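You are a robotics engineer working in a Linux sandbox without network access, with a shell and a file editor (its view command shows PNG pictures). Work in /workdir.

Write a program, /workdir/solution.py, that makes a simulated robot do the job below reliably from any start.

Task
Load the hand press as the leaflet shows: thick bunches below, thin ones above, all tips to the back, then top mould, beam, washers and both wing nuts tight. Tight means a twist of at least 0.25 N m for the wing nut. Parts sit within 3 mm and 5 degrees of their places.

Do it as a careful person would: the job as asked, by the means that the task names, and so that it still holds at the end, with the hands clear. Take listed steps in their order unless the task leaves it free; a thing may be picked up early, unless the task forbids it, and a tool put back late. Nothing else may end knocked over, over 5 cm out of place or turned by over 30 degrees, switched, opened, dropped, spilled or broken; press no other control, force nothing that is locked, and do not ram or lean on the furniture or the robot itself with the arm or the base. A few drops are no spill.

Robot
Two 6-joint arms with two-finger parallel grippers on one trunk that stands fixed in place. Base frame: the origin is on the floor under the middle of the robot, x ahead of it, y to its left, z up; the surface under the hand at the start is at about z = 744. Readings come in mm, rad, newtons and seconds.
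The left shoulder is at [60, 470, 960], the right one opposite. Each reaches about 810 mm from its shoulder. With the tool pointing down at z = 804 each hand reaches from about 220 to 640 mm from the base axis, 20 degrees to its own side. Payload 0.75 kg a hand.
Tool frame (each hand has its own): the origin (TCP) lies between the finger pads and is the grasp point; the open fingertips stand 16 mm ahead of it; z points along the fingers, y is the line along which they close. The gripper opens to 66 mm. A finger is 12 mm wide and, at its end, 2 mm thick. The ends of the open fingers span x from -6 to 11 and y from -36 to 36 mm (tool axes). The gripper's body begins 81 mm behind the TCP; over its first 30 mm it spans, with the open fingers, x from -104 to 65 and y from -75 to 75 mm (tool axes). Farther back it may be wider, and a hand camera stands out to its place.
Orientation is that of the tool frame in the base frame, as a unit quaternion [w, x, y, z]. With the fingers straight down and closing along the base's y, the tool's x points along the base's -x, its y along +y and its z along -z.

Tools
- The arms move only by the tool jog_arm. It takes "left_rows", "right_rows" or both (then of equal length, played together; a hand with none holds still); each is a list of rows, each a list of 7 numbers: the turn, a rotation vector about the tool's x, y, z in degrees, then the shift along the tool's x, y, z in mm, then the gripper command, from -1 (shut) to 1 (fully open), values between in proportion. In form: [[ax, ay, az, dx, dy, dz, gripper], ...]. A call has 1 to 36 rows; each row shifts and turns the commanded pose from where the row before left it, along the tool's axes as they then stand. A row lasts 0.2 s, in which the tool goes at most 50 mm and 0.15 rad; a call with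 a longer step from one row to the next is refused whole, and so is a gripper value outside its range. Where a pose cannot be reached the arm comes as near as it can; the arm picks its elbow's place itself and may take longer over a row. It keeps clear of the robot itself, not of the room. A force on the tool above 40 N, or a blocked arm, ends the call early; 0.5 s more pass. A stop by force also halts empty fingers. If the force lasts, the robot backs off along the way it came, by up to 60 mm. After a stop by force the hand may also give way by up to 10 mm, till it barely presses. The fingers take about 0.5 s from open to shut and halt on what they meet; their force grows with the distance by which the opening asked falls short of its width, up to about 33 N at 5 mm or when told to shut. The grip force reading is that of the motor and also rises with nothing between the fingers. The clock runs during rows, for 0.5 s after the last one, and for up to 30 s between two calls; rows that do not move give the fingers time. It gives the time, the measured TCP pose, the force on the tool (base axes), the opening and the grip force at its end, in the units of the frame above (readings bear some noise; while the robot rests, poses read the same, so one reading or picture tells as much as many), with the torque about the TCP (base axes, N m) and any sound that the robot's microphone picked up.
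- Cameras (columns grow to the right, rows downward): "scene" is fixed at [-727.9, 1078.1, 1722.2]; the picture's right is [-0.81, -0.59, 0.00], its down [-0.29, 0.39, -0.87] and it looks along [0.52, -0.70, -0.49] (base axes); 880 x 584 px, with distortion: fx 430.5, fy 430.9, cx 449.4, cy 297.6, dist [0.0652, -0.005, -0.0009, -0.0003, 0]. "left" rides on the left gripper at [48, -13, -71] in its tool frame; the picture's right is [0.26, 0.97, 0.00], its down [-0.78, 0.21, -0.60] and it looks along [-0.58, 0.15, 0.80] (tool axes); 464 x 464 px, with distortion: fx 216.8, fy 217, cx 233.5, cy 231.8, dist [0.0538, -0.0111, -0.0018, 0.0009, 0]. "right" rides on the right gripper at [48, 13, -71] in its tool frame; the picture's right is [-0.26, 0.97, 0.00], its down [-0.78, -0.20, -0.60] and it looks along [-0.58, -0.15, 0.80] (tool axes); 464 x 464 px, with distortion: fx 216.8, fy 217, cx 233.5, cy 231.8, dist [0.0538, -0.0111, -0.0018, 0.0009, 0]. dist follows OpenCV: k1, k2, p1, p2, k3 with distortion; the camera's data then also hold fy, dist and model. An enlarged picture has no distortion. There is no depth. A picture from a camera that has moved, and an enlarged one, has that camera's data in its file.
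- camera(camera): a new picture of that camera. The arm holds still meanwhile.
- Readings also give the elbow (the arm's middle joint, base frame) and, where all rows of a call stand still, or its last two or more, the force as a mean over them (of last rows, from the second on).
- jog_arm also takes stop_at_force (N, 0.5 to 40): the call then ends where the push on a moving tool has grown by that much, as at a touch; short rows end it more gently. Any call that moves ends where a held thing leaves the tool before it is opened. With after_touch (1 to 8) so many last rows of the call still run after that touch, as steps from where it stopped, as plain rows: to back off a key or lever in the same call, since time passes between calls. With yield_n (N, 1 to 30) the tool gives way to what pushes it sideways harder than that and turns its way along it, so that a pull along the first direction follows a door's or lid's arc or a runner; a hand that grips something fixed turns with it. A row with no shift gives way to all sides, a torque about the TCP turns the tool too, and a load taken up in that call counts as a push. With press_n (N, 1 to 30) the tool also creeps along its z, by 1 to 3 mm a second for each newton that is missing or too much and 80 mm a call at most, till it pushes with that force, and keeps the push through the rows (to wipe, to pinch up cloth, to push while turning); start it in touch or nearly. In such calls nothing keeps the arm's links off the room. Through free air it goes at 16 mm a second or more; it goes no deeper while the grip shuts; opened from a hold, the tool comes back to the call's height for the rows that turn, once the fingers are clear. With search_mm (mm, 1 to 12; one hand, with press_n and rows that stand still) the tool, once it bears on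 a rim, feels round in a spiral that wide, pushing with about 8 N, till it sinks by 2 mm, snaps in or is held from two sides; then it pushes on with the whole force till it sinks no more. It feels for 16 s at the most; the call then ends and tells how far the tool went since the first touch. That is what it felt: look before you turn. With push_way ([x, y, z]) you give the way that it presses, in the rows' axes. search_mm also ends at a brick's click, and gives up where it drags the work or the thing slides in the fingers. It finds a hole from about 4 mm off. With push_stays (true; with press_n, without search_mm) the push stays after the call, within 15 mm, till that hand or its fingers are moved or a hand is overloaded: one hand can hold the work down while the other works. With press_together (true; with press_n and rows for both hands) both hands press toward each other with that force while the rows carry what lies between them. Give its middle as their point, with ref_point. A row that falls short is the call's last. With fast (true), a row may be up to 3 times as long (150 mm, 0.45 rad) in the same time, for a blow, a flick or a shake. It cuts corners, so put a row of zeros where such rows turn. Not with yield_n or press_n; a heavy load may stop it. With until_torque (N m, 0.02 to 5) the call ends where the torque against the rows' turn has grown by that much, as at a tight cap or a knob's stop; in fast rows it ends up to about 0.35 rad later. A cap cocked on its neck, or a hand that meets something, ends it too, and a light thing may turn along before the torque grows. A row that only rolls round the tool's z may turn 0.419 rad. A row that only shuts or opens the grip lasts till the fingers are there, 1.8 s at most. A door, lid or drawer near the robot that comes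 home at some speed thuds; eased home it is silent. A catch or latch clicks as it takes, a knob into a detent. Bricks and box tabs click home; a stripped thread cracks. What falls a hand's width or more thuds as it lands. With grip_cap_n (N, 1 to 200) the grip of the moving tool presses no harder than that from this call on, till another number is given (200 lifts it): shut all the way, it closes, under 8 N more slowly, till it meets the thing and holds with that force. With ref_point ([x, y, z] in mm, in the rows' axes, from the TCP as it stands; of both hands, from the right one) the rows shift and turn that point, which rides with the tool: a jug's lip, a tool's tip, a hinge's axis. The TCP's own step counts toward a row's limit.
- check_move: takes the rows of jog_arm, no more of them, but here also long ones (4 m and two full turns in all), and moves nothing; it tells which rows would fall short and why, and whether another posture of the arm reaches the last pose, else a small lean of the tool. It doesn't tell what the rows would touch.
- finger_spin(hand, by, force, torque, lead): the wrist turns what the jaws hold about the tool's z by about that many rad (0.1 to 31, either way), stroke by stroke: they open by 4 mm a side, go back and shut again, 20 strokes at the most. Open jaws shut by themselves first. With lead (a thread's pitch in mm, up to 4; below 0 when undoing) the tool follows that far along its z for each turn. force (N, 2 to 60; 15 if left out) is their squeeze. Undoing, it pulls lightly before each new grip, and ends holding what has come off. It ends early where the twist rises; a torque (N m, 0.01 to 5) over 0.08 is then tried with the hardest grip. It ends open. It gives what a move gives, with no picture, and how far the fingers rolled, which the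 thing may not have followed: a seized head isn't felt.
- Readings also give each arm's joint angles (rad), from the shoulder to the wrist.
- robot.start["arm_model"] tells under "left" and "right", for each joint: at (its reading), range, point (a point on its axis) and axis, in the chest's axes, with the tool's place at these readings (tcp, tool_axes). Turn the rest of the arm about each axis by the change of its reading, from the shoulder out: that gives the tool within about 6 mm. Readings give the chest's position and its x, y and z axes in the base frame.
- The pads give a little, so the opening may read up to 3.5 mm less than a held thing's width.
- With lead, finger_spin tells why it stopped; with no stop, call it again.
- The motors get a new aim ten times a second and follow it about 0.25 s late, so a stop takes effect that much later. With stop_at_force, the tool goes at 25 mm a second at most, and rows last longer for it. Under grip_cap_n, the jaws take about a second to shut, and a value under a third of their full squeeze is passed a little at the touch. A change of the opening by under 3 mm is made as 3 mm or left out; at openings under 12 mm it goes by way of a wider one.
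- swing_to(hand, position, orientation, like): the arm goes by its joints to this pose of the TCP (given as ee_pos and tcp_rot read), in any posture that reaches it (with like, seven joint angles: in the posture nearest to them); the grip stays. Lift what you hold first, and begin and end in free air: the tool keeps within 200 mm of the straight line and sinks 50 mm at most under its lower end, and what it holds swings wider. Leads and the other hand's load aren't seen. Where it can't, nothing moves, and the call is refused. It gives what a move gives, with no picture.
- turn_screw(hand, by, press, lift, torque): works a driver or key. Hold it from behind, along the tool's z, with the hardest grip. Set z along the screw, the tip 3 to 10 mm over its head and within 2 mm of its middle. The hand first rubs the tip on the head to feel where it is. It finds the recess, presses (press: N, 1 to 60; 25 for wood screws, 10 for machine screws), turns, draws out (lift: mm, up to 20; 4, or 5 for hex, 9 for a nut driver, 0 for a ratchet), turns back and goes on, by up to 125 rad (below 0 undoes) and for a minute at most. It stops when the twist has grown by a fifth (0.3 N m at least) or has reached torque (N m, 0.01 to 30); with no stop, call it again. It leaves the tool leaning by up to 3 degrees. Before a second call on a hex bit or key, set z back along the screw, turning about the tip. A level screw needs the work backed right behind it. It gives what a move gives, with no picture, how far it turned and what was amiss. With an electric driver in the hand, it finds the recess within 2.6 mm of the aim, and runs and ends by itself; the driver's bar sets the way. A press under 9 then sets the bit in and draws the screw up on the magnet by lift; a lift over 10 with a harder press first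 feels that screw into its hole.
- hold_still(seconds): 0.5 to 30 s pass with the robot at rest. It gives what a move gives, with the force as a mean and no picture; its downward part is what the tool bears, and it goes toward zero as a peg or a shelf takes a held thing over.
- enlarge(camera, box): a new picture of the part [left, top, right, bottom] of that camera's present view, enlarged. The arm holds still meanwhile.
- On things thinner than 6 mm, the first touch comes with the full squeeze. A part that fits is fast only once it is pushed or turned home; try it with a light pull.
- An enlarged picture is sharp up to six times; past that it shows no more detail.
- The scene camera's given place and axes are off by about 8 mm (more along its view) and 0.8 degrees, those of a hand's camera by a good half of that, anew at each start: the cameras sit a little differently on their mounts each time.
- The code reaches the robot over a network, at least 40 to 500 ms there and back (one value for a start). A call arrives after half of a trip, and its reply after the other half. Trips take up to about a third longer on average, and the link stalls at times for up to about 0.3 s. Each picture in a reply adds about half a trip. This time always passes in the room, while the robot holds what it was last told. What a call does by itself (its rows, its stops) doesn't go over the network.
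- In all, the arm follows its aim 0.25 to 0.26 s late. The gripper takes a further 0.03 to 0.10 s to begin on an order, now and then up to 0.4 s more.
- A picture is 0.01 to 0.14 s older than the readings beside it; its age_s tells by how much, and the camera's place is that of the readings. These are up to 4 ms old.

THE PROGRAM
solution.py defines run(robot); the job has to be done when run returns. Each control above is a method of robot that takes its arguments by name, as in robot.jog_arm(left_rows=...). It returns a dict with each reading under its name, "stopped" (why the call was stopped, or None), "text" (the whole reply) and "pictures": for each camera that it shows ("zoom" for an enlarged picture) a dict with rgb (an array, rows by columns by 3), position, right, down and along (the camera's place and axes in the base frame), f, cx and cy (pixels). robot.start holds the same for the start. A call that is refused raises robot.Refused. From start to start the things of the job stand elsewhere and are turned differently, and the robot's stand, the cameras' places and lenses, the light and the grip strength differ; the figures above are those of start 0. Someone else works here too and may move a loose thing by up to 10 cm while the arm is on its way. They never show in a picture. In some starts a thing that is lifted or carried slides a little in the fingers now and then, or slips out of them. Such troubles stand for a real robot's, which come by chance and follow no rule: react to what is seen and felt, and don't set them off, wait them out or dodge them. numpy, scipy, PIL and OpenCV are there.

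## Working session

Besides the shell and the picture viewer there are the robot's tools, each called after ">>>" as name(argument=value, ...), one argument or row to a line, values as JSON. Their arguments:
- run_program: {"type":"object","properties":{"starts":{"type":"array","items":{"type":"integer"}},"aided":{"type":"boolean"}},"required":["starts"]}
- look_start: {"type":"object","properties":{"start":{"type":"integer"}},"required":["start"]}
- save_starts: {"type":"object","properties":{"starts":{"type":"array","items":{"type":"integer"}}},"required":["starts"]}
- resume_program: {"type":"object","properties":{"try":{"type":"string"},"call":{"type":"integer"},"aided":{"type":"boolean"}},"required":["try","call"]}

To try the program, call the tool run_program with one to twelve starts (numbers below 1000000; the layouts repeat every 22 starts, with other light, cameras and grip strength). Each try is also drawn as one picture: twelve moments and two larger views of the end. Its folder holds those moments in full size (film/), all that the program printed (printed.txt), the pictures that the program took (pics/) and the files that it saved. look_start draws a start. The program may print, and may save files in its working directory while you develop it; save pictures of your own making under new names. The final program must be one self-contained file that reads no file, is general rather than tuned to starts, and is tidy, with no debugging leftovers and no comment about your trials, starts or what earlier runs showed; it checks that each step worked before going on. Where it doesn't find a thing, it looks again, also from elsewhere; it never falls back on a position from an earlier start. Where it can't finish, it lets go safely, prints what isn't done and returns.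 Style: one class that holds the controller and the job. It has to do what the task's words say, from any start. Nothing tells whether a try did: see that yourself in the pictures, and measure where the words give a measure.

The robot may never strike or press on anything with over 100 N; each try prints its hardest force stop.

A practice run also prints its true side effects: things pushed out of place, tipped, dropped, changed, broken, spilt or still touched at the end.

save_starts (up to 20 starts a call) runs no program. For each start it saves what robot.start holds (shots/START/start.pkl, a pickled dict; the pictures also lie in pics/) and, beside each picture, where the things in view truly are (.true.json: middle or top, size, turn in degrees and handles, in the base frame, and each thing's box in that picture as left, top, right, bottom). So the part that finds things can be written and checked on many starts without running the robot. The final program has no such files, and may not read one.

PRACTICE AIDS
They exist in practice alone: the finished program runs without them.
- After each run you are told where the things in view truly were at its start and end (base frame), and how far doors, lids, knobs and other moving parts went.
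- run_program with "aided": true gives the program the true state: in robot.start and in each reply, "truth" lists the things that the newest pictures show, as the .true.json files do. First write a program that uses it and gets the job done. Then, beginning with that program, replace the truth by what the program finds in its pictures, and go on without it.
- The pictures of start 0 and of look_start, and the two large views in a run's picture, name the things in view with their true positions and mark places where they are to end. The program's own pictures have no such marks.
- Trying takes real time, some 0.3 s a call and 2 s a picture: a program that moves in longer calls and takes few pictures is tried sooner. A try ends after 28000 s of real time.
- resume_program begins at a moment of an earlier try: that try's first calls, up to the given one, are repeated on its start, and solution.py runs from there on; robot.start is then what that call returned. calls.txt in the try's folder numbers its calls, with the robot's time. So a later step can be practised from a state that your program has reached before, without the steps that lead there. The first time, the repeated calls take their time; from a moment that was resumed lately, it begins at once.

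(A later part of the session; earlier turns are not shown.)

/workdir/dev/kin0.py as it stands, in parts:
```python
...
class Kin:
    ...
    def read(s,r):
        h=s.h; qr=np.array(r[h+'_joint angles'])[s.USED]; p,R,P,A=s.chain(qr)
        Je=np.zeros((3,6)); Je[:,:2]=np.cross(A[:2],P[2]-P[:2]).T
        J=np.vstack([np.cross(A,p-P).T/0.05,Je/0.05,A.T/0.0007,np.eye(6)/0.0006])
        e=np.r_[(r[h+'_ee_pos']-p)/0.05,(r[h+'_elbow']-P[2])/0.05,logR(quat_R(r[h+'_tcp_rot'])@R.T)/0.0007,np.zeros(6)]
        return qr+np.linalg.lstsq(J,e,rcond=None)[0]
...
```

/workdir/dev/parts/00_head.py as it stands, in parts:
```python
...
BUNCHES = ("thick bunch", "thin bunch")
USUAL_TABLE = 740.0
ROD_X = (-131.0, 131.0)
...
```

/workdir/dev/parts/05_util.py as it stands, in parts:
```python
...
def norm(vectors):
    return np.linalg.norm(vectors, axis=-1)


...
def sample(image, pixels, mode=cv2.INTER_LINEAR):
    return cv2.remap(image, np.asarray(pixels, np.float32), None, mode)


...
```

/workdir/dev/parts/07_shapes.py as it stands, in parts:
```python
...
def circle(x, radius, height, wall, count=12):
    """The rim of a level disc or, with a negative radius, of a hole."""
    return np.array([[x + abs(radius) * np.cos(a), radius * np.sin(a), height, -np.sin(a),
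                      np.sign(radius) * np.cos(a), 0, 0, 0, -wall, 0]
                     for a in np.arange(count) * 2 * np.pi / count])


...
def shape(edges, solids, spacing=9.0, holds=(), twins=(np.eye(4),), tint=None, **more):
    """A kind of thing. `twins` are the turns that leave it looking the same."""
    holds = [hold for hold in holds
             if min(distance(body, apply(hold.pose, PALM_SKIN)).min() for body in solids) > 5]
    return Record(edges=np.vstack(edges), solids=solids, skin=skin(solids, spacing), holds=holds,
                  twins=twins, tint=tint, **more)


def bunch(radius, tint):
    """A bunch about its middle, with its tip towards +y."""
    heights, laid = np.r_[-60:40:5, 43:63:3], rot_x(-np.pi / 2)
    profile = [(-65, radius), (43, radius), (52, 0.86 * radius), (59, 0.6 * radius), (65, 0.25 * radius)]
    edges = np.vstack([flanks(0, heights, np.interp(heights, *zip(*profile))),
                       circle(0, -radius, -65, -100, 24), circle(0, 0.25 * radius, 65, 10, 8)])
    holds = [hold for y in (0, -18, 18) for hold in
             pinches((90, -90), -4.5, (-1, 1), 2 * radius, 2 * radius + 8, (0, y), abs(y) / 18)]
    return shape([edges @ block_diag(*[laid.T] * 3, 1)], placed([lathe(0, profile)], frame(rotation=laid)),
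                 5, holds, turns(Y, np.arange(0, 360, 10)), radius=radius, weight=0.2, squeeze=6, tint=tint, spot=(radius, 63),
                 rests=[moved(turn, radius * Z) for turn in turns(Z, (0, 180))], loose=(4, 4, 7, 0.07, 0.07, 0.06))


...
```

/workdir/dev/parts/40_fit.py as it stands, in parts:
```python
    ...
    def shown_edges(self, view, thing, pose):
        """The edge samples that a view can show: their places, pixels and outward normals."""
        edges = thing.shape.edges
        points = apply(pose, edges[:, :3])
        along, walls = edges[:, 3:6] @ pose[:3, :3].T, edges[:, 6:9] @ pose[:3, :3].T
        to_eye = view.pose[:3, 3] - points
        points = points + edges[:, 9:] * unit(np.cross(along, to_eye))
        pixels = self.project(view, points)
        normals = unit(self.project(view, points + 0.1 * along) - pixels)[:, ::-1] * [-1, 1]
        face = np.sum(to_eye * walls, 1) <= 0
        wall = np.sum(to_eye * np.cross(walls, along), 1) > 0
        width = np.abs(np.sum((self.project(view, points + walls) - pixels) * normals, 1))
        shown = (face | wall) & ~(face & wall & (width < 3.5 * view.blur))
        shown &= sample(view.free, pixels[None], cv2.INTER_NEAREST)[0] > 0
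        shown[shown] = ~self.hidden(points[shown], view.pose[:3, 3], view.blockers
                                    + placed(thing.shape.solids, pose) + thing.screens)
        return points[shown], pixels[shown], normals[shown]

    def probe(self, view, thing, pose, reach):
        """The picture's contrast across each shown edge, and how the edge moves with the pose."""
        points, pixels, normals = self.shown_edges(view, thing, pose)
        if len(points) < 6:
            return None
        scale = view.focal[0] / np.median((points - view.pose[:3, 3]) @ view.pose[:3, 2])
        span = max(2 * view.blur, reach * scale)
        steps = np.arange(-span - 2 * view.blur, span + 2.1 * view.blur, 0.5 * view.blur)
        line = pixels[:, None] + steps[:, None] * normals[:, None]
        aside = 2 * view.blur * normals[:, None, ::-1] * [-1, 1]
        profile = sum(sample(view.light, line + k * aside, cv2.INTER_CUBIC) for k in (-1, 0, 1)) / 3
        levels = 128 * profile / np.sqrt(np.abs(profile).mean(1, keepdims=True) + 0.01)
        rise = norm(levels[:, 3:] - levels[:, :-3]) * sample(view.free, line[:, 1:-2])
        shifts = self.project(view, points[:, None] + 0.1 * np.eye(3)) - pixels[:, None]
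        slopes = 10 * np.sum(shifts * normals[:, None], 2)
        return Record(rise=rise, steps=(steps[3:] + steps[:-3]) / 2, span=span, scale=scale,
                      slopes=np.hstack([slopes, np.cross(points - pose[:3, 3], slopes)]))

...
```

```bash
cd /workdir/dev; python3 - <<'E'
p='parts/07_shapes.py'; s=open(p).read()
s=s.replace("np.r_[-60:40:5, 43:63:3]","np.r_[-60:38:6, 40:64:2.5]").replace("[(-65, radius), (43, radius), (52, 0.86 * radius), (59, 0.6 * radius), (65, 0.25 * radius)]","np.array([(-65, 1), (34, 1), (42, 0.92), (50, 0.75), (58, 0.5), (65, 0.2)]) * (1, radius)").replace("circle(0, 0.25 * radius, 65, 10, 8)","circle(0, 0.2 * radius, 65, 10, 8)")
open(p,'w').write(s)
p='parts/40_fit.py'; s=open(p).read()
s=s.replace("        shown = (face | wall) & ~(face & wall & (width < 3.5 * view.blur))\n","        shown = (face ^ wall) | (face & wall & (width > 3.5 * view.blur) & (thing.kind not in TINTED))\n")
s=s.replace('''        levels = 128 * profile / np.sqrt(np.abs(profile).mean(1, keepdims=True) + 0.01)
        rise = norm(levels[:, 3:] - levels[:, :-3]) * sample(view.free, line[:, 1:-2])
''','''        if thing.kind in TINTED:
            tint = np.log(np.abs(profile) + 0.001) @ thing.shape.tint / 2
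            tint = np.minimum(tint, np.percentile(tint[:, steps < 0], 80))
            rise = 80 * np.maximum(tint[:, :-3] - tint[:, 3:], 0)
        else:
            profile *= 128 / np.sqrt(np.abs(profile).mean(1, keepdims=True) + 0.01)
            rise = norm(profile[:, 3:] - profile[:, :-3])
        rise *= sample(view.free, line[:, 1:-2])
''')
open(p,'w').write(s)
p='parts/00_head.py'; s=open(p).read()
s=s.replace('''USUAL_TABLE =''','''TINTED = (*BUNCHES, "wing nut")
USUAL_TABLE =''')
open(p,'w').write(s)
E
time python3 c12.py
```

```text
0 | good 154 bad 231 | good 144 bad 85 med 2.5
   thin bunch [ 329. -253.  752.] [0.2 1.1 5.1] 1 spot 0.87 share 0.84 200 room 2.8
   thin bunch [ 387. -423.  752.] [0.6 0.5 4.5] 0 spot 1.33 share 0.72 202 room 4.9
   thin bunch [ 442. -305.  760.] [ 0.4 -7.7 -3.3] 0 spot 0.97 share 0.79 240 room -4.0
1 | good 104 bad 282 | good 177 bad 88 med 4.3
   thick bunch [ 600. -145.  741.] [ 1.8 -0.1  5.4] -0 spot 1.06 share 0.80 282 room 5.1
   thick bunch [ 551. -232.  749.] [-0.3  6.2 -6. ] -0 spot 0.81 share 0.49 129 room -3.9
   thick bunch [ 549. -268.  749.] [-0.3 -3.8 -2.6] 0 spot 0.81 share 0.76 239 room -3.1
   thick bunch [ 628. -471.  741.] [-0.4  1.3  4. ] -0 spot 1.28 share 0.74 220 room 4.8
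   thick bunch [ 544. -340.  749.] [ 0.6  3.3 -4.2] -0 spot 0.85 share 0.62 178 room -4.0
   thin bunch [ 333. -219.  747.] [-0.6 -4.2  0.2] -1 spot 0.97 share 0.74 253 room -3.6
   thin bunch [ 419. -457.  739.] [-1.4 -0.9  4.1] -0 spot 1.31 share 0.47 165 room 4.0
   thin bunch [ 367. -293.  747.] [-0.3 10.5 -1.5] -180 spot 0.98 share 0.61 180 room -3.4
   thin bunch [ 362. -365.  747.] [-0.1 -1.6 -3.9] 0 spot 0.94 share 0.89 199 room -4.0
3 | good 131 bad 225 | good 111 bad 103 med 5.4
   thick bunch [ 500. -274.  764.] [-1.8  3.1 -6.2] 1 spot 0.95 share 0.55 150 room -4.0
   thick bunch [ 528. -527.  756.] [-2.5 -0.1  3.8] -1 spot 1.21 share 0.83 280 room 2.8
   thick bunch [ 484. -345.  764.] [-1.7  2.2 -7.9] 0 spot 1.00 share 0.61 131 room -4.0
   thick bunch [ 311. -475.  756.] [-1.9  1.3  5.9] -0 spot 1.26 share 0.78 238 room 5.8
   thick bunch [ 469. -415.  764.] [ 1.4 -0.7 -5.9] -0 spot 0.96 share 0.77 208 room -4.0
   thin bunch [ 337. -190.  762.] [ 0.1 -6.1 -2.4] -0 spot 0.98 share 0.64 192 room -3.8
   thin bunch [ 327. -261.  762.] [-0.2 -3.1 -3.5] -0 spot 1.00 share 0.80 229 room -3.6
   thin bunch [ 317. -332.  762.] [ 0.3 -7.9 -3.7] -0 spot 0.96 share 0.73 185 room -3.1
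2 | good 114 bad 249 | good 173 bad 73 med 5.6
   thick bunch [ 586. -100.  740.] [ 0.2 -0.8 11.7] 0 spot 0.85 share 0.51 177 room 0.7
   thick bunch [ 567. -176.  748.] [ 0.2  0.4 -0. ] -179 spot 0.82 share 0.52 139 room -4.0
   thin bunch [ 388. -134.  746.] [-1.2 -6.8  3.9] 1 spot 0.96 share 0.70 184 room -3.9
   thin bunch [ 387. -170.  746.] [ 0.6 -8.7  0.1] 0 spot 0.94 share 0.76 239 room -3.3
   thin bunch [ 393. -420.  738.] [-0.2  4.7  7.7] 1 spot 1.42 share 0.48 153 room 12.4
   thin bunch [ 384. -278.  746.] [ 1.  -9.2 -5.4] 0 spot 0.96 share 0.76 180 room -4.0
   thin bunch [ 382. -314.  746.] [ 0.6 -9.1 -4.8] 0 spot 0.92 share 0.73 195 room -3.9
5 | good 177 bad 187 | good 204 bad 116 med 1.9
   thick bunch [ 526. -240.  751.] [-1.1  3.3 -7.3] 0 spot 1.03 share 0.78 225 room -4.0
   thin bunch [ 360. -141.  749.] [-0.1 -7.   0.9] -0 spot 0.95 share 0.80 234 room -3.3
4 | good 166 bad 141 | good 165 bad 79 med 4.6
   thick bunch [ 565. -272.  754.] [-1.   2.9 -3.7] -0 spot 0.89 share 0.67 213 room -3.9
   thick bunch [ 569. -308.  754.] [-0.4  2.  -3.8] -0 spot 0.84 share 0.70 199 room -3.2
   thin bunch [ 389. -470.  744.] [-0.1 -4.3 16. ] 0 spot 1.48 share 0.76 250 room 17.7
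   thin bunch [ 360. -217.  752.] [ -0.1 -16.7  -1.9] -0 spot 0.96 share 0.63 197 room -4.0
   thin bunch [ 361. -253.  752.] [ 0.1 -7.4 -1.7] -0 spot 0.93 share 0.79 262 room -3.2
   thin bunch [ 362. -289.  752.] [ 0.8 -6.5 -4.6] -0 spot 0.90 share 0.71 183 room -4.0
   thin bunch [ 364. -361.  752.] [-0.5 -6.7 -3.5] -0 spot 0.92 share 0.82 182 room -3.7
6 | good 168 bad 109 | good 207 bad 85 med 3.2
   thick bunch [ 539. -206.  751.] [-1.  20.7 -4.8] 179 spot 0.91 share 0.67 202 room -4.0
   thick bunch [ 545. -241.  751.] [-0.2  5.  -4.2] -0 spot 0.86 share 0.64 194 room -3.5
   thick bunch [ 556. -312.  751.] [-0.5 -2.8 -4.3] -0 spot 0.97 share 0.78 228 room -3.5
   thin bunch [ 367. -230.  749.] [ 1.  -7.3  1.2] -0 spot 1.03 share 0.71 208 room -3.6
   thin bunch [ 415. -404.  741.] [ 0.   0.3 13.9] -0 spot 1.31 share 0.50 158 room 10.5
7 | good 178 bad 203 | good 164 bad 87 med 4.1
   thick bunch [ 535. -164.  751.] [-1.1  2.8 -3.5] -0 spot 0.81 share 0.69 220 room -3.9
   thick bunch [ 540. -199.  751.] [ 0.6 -3.5 -4.1] -0 spot 0.83 share 0.75 234 room -3.9
   thick bunch [ 549. -271.  751.] [-1.8  3.7 -6.5] -0 spot 0.93 share 0.66 204 room -4.0
   thin bunch [ 366. -186.  749.] [ 0.2 -8.  -2.1] -0 spot 0.96 share 0.73 231 room -3.4
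   thin bunch [ 368. -222.  749.] [ 0.3  8.1 -3.6] 180 spot 0.94 share 0.59 178 room -3.8
   thin bunch [ 371. -294.  749.] [-0.2 -7.4 -5.8] -0 spot 0.93 share 0.72 225 room -3.2
8 | good 198 bad 85 | good 203 bad 100 med 2.7
   thick bunch [ 393. -527.  748.] [-3.  -2.5 11.1] -0 spot 1.18 share 0.84 276 room 6.0
   thick bunch [ 585. -430.  756.] [-0.2  4.3 -2.3] -0 spot 1.00 share 0.68 198 room -4.0
   thin bunch [ 308. -347.  745.] [ 0.3 -0.5  5.3] -0 spot 0.96 share 0.72 210 room 2.3
   thin bunch [ 412. -342.  753.] [-0.4 -8.8  1.2] -0 spot 1.00 share 0.75 229 room -3.7
   thin bunch [ 403. -449.  753.] [ 0.6 -9.3  2.5] -0 spot 1.00 share 0.70 207 room -3.6
9 | good 141 bad 208 | good 151 bad 111 med 5.6
   thick bunch [ 467. -129.  742.] [4.3 2.2 3.9] 0 spot 1.26 share 0.74 250 room 3.3
   thick bunch [ 487. -295.  750.] [-0.2 -2.3 -5.2] -180 spot 0.92 share 0.53 157 room -3.9
   thick bunch [ 490. -331.  750.] [  1.4  10.1 -12. ] -1 spot 0.87 share 0.62 163 room -3.9
   thick bunch [ 492. -367.  750.] [-1.1 -5.5 -9.3] -1 spot 0.91 share 0.76 223 room -4.0
   thin bunch [ 332. -148.  740.] [-1.3  4.6  2.9] -179 spot 1.29 share 0.49 130 room -1.1
   thin bunch [ 328. -306.  748.] [ 0.2 -9.3  0.9] 0 spot 0.94 share 0.65 166 room -3.3
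   thin bunch [ 308. -499.  740.] [ 3.6 -1.6  7.8] -1 spot 1.39 share 0.39 109 room 6.0
11 | good 138 bad 177 | good 155 bad 23 med 3.7
   thick bunch [ 628. -110.  764.] [ 1.9 -1.2  6.2] 1 spot 0.90 share 0.68 229 room 1.3
   thick bunch [ 662. -193.  767.] [-1.7  6.2 -1.2] 1 spot 0.80 share 0.65 172 room -3.8
   thin bunch [ 385. -262.  765.] [-0.1 -8.8 -2.4] 0 spot 0.97 share 0.71 204 room -3.2
   thin bunch [ 388. -297.  765.] [-0.6 -6.9 -5.5] 0 spot 0.97 share 0.61 160 room -4.0
   thin bunch [ 392. -333.  765.] [ 0.9 -8.1 -1.6] 0 spot 0.98 share 0.75 221 room -3.3
10 | good 166 bad 171 | good 161 bad 68 med 2.9
   thick bunch [ 571. -388.  755.] [3.5 1.8 4.6] -0 spot 1.09 share 0.78 244 room 3.4
   thin bunch [ 393. -113.  761.] [-1.2  3.7  3.3] -1 spot 0.95 share 0.78 265 room -3.7
   thin bunch [ 390. -221.  761.] [ 0.4  9.4 -2. ] -1 spot 0.95 share 0.56 170 room -3.5
12 | good 182 bad 118 | good 158 bad 85 med 5.4
   thick bunch [ 411. -113.  745.] [ 0.2 -2.6  4.3] 0 spot 1.18 share 0.80 253 room 1.8
   thick bunch [ 598. -138.  745.] [4.3 2.3 6.6] 0 spot 0.97 share 0.89 297 room 5.3
   thick bunch [ 573. -324.  753.] [ 0.1  4.4 -3.9] -0 spot 0.90 share 0.66 201 room -3.5
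   thick bunch [ 565. -359.  753.] [-0.2 -4.3 -3.3] -1 spot 0.86 share 0.84 238 room -3.5
   thin bunch [ 403. -226.  751.] [-1.1 -5.3 -0.8] -0 spot 0.97 share 0.73 217 room -3.1
   thin bunch [ 397. -261.  751.] [ 0.4 -9.5 -2. ] 0 spot 0.96 share 0.63 164 room -4.0
   thin bunch [ 392. -297.  751.] [-0.6 -5.1 -2.5] -1 spot 0.99 share 0.76 182 room -3.8
   thin bunch [ 387. -332.  751.] [-0.1 -5.6 -3.1] -1 spot 0.96 share 0.76 195 room -3.8
13 | good 163 bad 149 | good 186 bad 56 med 5.3
   thick bunch [ 622. -139.  758.] [-0.8  3.6  1.4] 0 spot 0.80 share 0.75 245 room -3.6
   thick bunch [ 619. -175.  758.] [-1.7  4.6 -2.4] 1 spot 0.74 share 0.73 221 room -3.6
   thick bunch [ 616. -211.  758.] [ 1.3 -4.9 -1.5] 0 spot 0.76 share 0.77 221 room -3.0
   thick bunch [ 610. -282.  758.] [-0.9  4.4 -4.2] 0 spot 0.88 share 0.65 190 room -4.0
   thick bunch [ 460. -386.  750.] [0.9 0.  5.3] 0 spot 1.18 share 0.77 249 room 7.3
   thin bunch [ 377. -135.  756.] [-0.4 -6.8 -0.5] 0 spot 0.93 share 0.78 221 room -3.6
   thin bunch [ 377. -171.  756.] [-0.7 -7.8 -1. ] 0 spot 0.94 share 0.77 236 room -3.9
   thin bunch [ 375. -243.  756.] [-0.2 -6.2 -2.1] -0 spot 0.96 share 0.72 213 room -3.6
14 | good 158 bad 104 | good 162 bad 87 med 4.2
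   thick bunch [552.  -7. 764.] [ 1.   5.  -4.1] -0 spot 0.75 share 0.66 211 room 1.1
   thick bunch [ 423. -336.  754.] [ 1.3 -8.3  1.5] 0 spot 1.22 share 0.64 207 room 0.6
   thick bunch [ 510. -129.  762.] [ 2.1 -5.3 -6.6] 0 spot 0.89 share 0.77 222 room -4.0
   thin bunch [306. -90. 760.] [-0.6 -4.5  0.6] -0 spot 0.85 share 0.82 237 room -3.3
   thin bunch [ 306. -126.  760.] [-0.8 -5.1  0.2] -0 spot 0.88 share 0.83 239 room -3.1
   thin bunch [ 306. -198.  760.] [ -0.9 -16.7  -0.4] -0 spot 0.94 share 0.61 199 room -4.0
15 | good 156 bad 186 | good 205 bad 84 med 4.4
   thick bunch [ 651. -147.  768.] [-0.9  5.2 -3.1] 0 spot 0.75 share 0.68 208 room -4.0
   thick bunch [ 656. -219.  768.] [-0.5  5.1 -3.4] 1 spot 0.89 share 0.67 199 room -3.8
   thin bunch [ 403. -121.  766.] [ 0.  -7.2 -2.9] -0 spot 0.98 share 0.79 248 room -3.4
   thin bunch [ 405. -156.  766.] [ 0.3 -7.  -3.4] -0 spot 0.99 share 0.76 235 room -3.4
   thin bunch [ 410. -228.  766.] [-0.3  1.  -5.2] 0 spot 1.04 share 0.79 197 room -3.7
   thin bunch [ 417. -360.  758.] [ 0.7 -8.9 -2.4] -1 spot 1.37 share 0.53 170 room -0.2
16 | good 184 bad 196 | good 169 bad 92 med 5.8
   thick bunch [ 696. -247.  743.] [ 3.7  2.  11.2] 0 spot 0.95 share 0.75 230 room 4.9
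   thick bunch [ 519. -304.  751.] [ 0.9 18.6 -0.4] -180 spot 1.00 share 0.68 189 room -4.0
   thick bunch [ 625. -487.  743.] [-2.3 -1.1  7.2] 0 spot 1.18 share 0.86 268 room 5.7
   thick bunch [ 526. -376.  751.] [ 0.6  3.3 -3.5] -0 spot 0.94 share 0.69 196 room -4.0
   thin bunch [ 351. -252.  749.] [ 0.6 -1.2 -0.2] 180 spot 0.99 share 0.56 171 room -3.7
   thin bunch [ 351. -324.  749.] [ 0.5 -7.3 -2.2] -0 spot 1.00 share 0.82 192 room -3.6
   thin bunch [ 352. -360.  749.] [-0.4 -5.7 -3.5] -1 spot 0.96 share 0.67 190 room -4.0
   thin bunch [ 352. -432.  749.] [ 0.4 -7.8 -3.2] -1 spot 1.04 share 0.74 210 room -3.4
17 | good 113 bad 134 | good 189 bad 105 med 5.6
   thick bunch [680. -46. 742.] [ 2.7 15.6  3.5] 5 spot 0.88 share 0.45 128 room -2.8
   thick bunch [ 626. -427.  742.] [-3.   0.7  3.6] 1 spot 1.24 share 0.87 283 room 3.6
   thick bunch [ 560. -294.  750.] [ 1.1 -2.3 -3.4] 1 spot 0.93 share 0.81 249 room -3.4
   thin bunch [ 396. -110.  748.] [-1.  -6.3  0.9] 0 spot 0.91 share 0.66 215 room -3.9
   thin bunch [ 393. -146.  748.] [-0.1 -9.5 -2.1] 0 spot 0.92 share 0.74 222 room -3.8
   thin bunch [ 391. -182.  748.] [ 0.1 -8.8 -2.5] 0 spot 0.95 share 0.75 240 room -3.7
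   thin bunch [ 387. -254.  748.] [-0.3 -8.1 -4.5] 0 spot 0.97 share 0.69 196 room -3.2
   thin bunch [ 385. -290.  748.] [ 0.1 -7.8 -4.8] 0 spot 0.94 share 0.73 204 room -4.0
18 | good 137 bad 208 | good 149 bad 102 med 3.8
   thick bunch [ 668. -170.  753.] [-0.1 -3.5  6.1] -0 spot 0.90 share 0.79 249 room 4.0
   thick bunch [ 596. -390.  761.] [ 0.6 -2.5 -4.2] 0 spot 0.85 share 0.82 237 room -4.0
   thin bunch [ 421. -205.  759.] [-0.7 -5.5  0.2] 1 spot 0.97 share 0.66 171 room -4.0
   thin bunch [ 436. -162.  751.] [-3.7  2.3 11.8] 1 spot 1.21 share 0.42 129 room 5.9
   thin bunch [ 418. -313.  759.] [-1.   9.9 -3. ] 0 spot 0.96 share 0.66 155 room -4.0
   thin bunch [ 327. -451.  751.] [ 0.4 -0.5  5.4] -1 spot 1.38 share 0.43 126 room 2.3
19 | good 153 bad 93 | good 153 bad 94 med 3.4
   thin bunch [ 376. -219.  747.] [-0.4 10.2  1.9] -0 spot 0.97 share 0.51 157 room -3.4
   thin bunch [ 378. -327.  747.] [-0.8 -7.  -3.6] 0 spot 0.98 share 0.63 157 room -4.0
   thin bunch [ 380. -399.  747.] [ 1.2  1.4 -3.7] 0 spot 0.99 share 0.88 234 room -4.0
real	1m14.068s
user	2m21.419s
sys	0m4.200s
```

```bash
cd /workdir/dev && ls -la . parts && wc -l parts/*
```

```text
.:
total 68632
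drwxr-xr-x 3 agent agent     4096 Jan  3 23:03 .
drwxr-xr-x 7 agent agent     4096 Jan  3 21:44 ..
-rw-r--r-- 1 agent agent 67570944 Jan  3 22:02 V5.pkl
-rw-r--r-- 1 agent agent      679 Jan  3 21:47 a1.py
-rw-r--r-- 1 agent agent      986 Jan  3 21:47 a2.py
-rw-r--r-- 1 agent agent      513 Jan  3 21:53 a3.py
-rw-r--r-- 1 agent agent     2267 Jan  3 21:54 a4.py
-rw-r--r-- 1 agent agent     1383 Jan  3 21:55 a5.py
-rw-r--r-- 1 agent agent      474 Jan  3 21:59 a6.py
-rw-r--r-- 1 agent agent     1099 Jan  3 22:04 a7.py
-rw-r--r-- 1 agent agent     1296 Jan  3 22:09 a8.py
-rw-r--r-- 1 agent agent     1081 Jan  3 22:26 a9.py
-rw-r--r-- 1 agent agent     1757 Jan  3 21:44 base0.py
-rw-r--r-- 1 agent agent      616 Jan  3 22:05 build.py
-rw-r--r-- 1 agent agent      698 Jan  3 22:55 c1.py
-rw-r--r-- 1 agent agent      543 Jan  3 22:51 c10.py
-rw-r--r-- 1 agent agent      536 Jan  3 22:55 c11.py
-rw-r--r-- 1 agent agent     1623 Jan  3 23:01 c12.py
-rw-r--r-- 1 agent agent     1908 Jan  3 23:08 c13.py
-rw-r--r-- 1 agent agent      485 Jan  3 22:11 c2.py
-rw-r--r-- 1 agent agent      478 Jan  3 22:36 c3.py
-rw-r--r-- 1 agent agent     1125 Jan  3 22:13 c4.py
-rw-r--r-- 1 agent agent      661 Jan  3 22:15 c5.py
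-rw-r--r-- 1 agent agent     1088 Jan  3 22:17 c6.py
-rw-r--r-- 1 agent agent      288 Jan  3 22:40 c7.py
-rw-r--r-- 1 agent agent      601 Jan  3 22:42 c8.py
-rw-r--r-- 1 agent agent      708 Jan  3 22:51 c9.py
-rw-r--r-- 1 agent agent      320 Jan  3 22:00 cal0_0.5.npy
-rw-r--r-- 1 agent agent      320 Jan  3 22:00 cal0_0.npy
-rw-r--r-- 1 agent agent     3682 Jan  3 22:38 dbg.py
-rw-r--r-- 1 agent agent      817 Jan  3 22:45 dry.py
-rw-r--r-- 1 agent agent     1358 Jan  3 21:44 e1.py
-rw-r--r-- 1 agent agent     1239 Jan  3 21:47 e2.py
-rw-r--r-- 1 agent agent     3345 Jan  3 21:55 e3.py
-rw-r--r-- 1 agent agent     3340 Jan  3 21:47 kin0.py
-rw-r--r-- 1 agent agent        0 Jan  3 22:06 log.txt
-rw-r--r-- 1 agent agent      704 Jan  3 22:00 m2.py
-rw-r--r-- 1 agent agent     4463 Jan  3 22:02 m3.py
-rw-r--r-- 1 agent agent     1069 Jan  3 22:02 m4.py
-rw-r--r-- 1 agent agent     1304 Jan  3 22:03 m5.py
-rw-r--r-- 1 agent agent     2723 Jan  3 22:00 meas.py
-rw-r--r-- 1 agent agent     2605 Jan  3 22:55 off.py
drwxr-xr-x 2 agent agent     4096 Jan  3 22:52 parts
-rw-r--r-- 1 agent agent     1295 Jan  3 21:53 plot.py
-rw-r--r-- 1 agent agent     4799 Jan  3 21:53 sfm.py
-rw-r--r-- 1 agent agent  1215937 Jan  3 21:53 sfm_004_start0.pkl
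-rw-r--r-- 1 agent agent  1267593 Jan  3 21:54 sfm_004_start6.pkl
-rw-r--r-- 1 agent agent     1329 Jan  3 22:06 t1.py
-rw-r--r-- 1 agent agent     1054 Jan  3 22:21 t2.py
-rw-r--r-- 1 agent agent     2269 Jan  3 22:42 t3.py
-rw-r--r-- 1 agent agent     1685 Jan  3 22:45 t4.py
-rw-r--r-- 1 agent agent      857 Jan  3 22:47 t5.py
-rw-r--r-- 1 agent agent      647 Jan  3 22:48 t6.py
-rw-r--r-- 1 agent agent      396 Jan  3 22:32 v1.py

parts:
total 88
drwxr-xr-x 2 agent agent  4096 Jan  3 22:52 .
drwxr-xr-x 3 agent agent  4096 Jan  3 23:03 ..
-rw-r--r-- 1 agent agent  2523 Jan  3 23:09 00_head.py
-rw-r--r-- 1 agent agent  2681 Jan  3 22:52 05_util.py
-rw-r--r-- 1 agent agent 10445 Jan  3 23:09 07_shapes.py
-rw-r--r-- 1 agent agent 10207 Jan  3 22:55 10_arm.py
-rw-r--r-- 1 agent agent  4563 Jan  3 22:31 20_view.py
-rw-r--r-- 1 agent agent  7353 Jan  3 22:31 30_calib.py
-rw-r--r-- 1 agent agent  7158 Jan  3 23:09 40_fit.py
-rw-r--r-- 1 agent agent  5873 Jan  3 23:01 45_find.py
-rw-r--r-- 1 agent agent  5411 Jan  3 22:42 50_plan.py
-rw-r--r-- 1 agent agent  1878 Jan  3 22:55 60_survey.py
-rw-r--r-- 1 agent agent  1634 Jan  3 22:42 70_grasp.py
   60 parts/00_head.py
  102 parts/05_util.py
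  201 parts/07_shapes.py
  207 parts/10_arm.py
   91 parts/20_view.py
  120 parts/30_calib.py
  116 parts/40_fit.py
   92 parts/45_find.py
  101 parts/50_plan.py
   36 parts/60_survey.py
   27 parts/70_grasp.py
 1153 total
```

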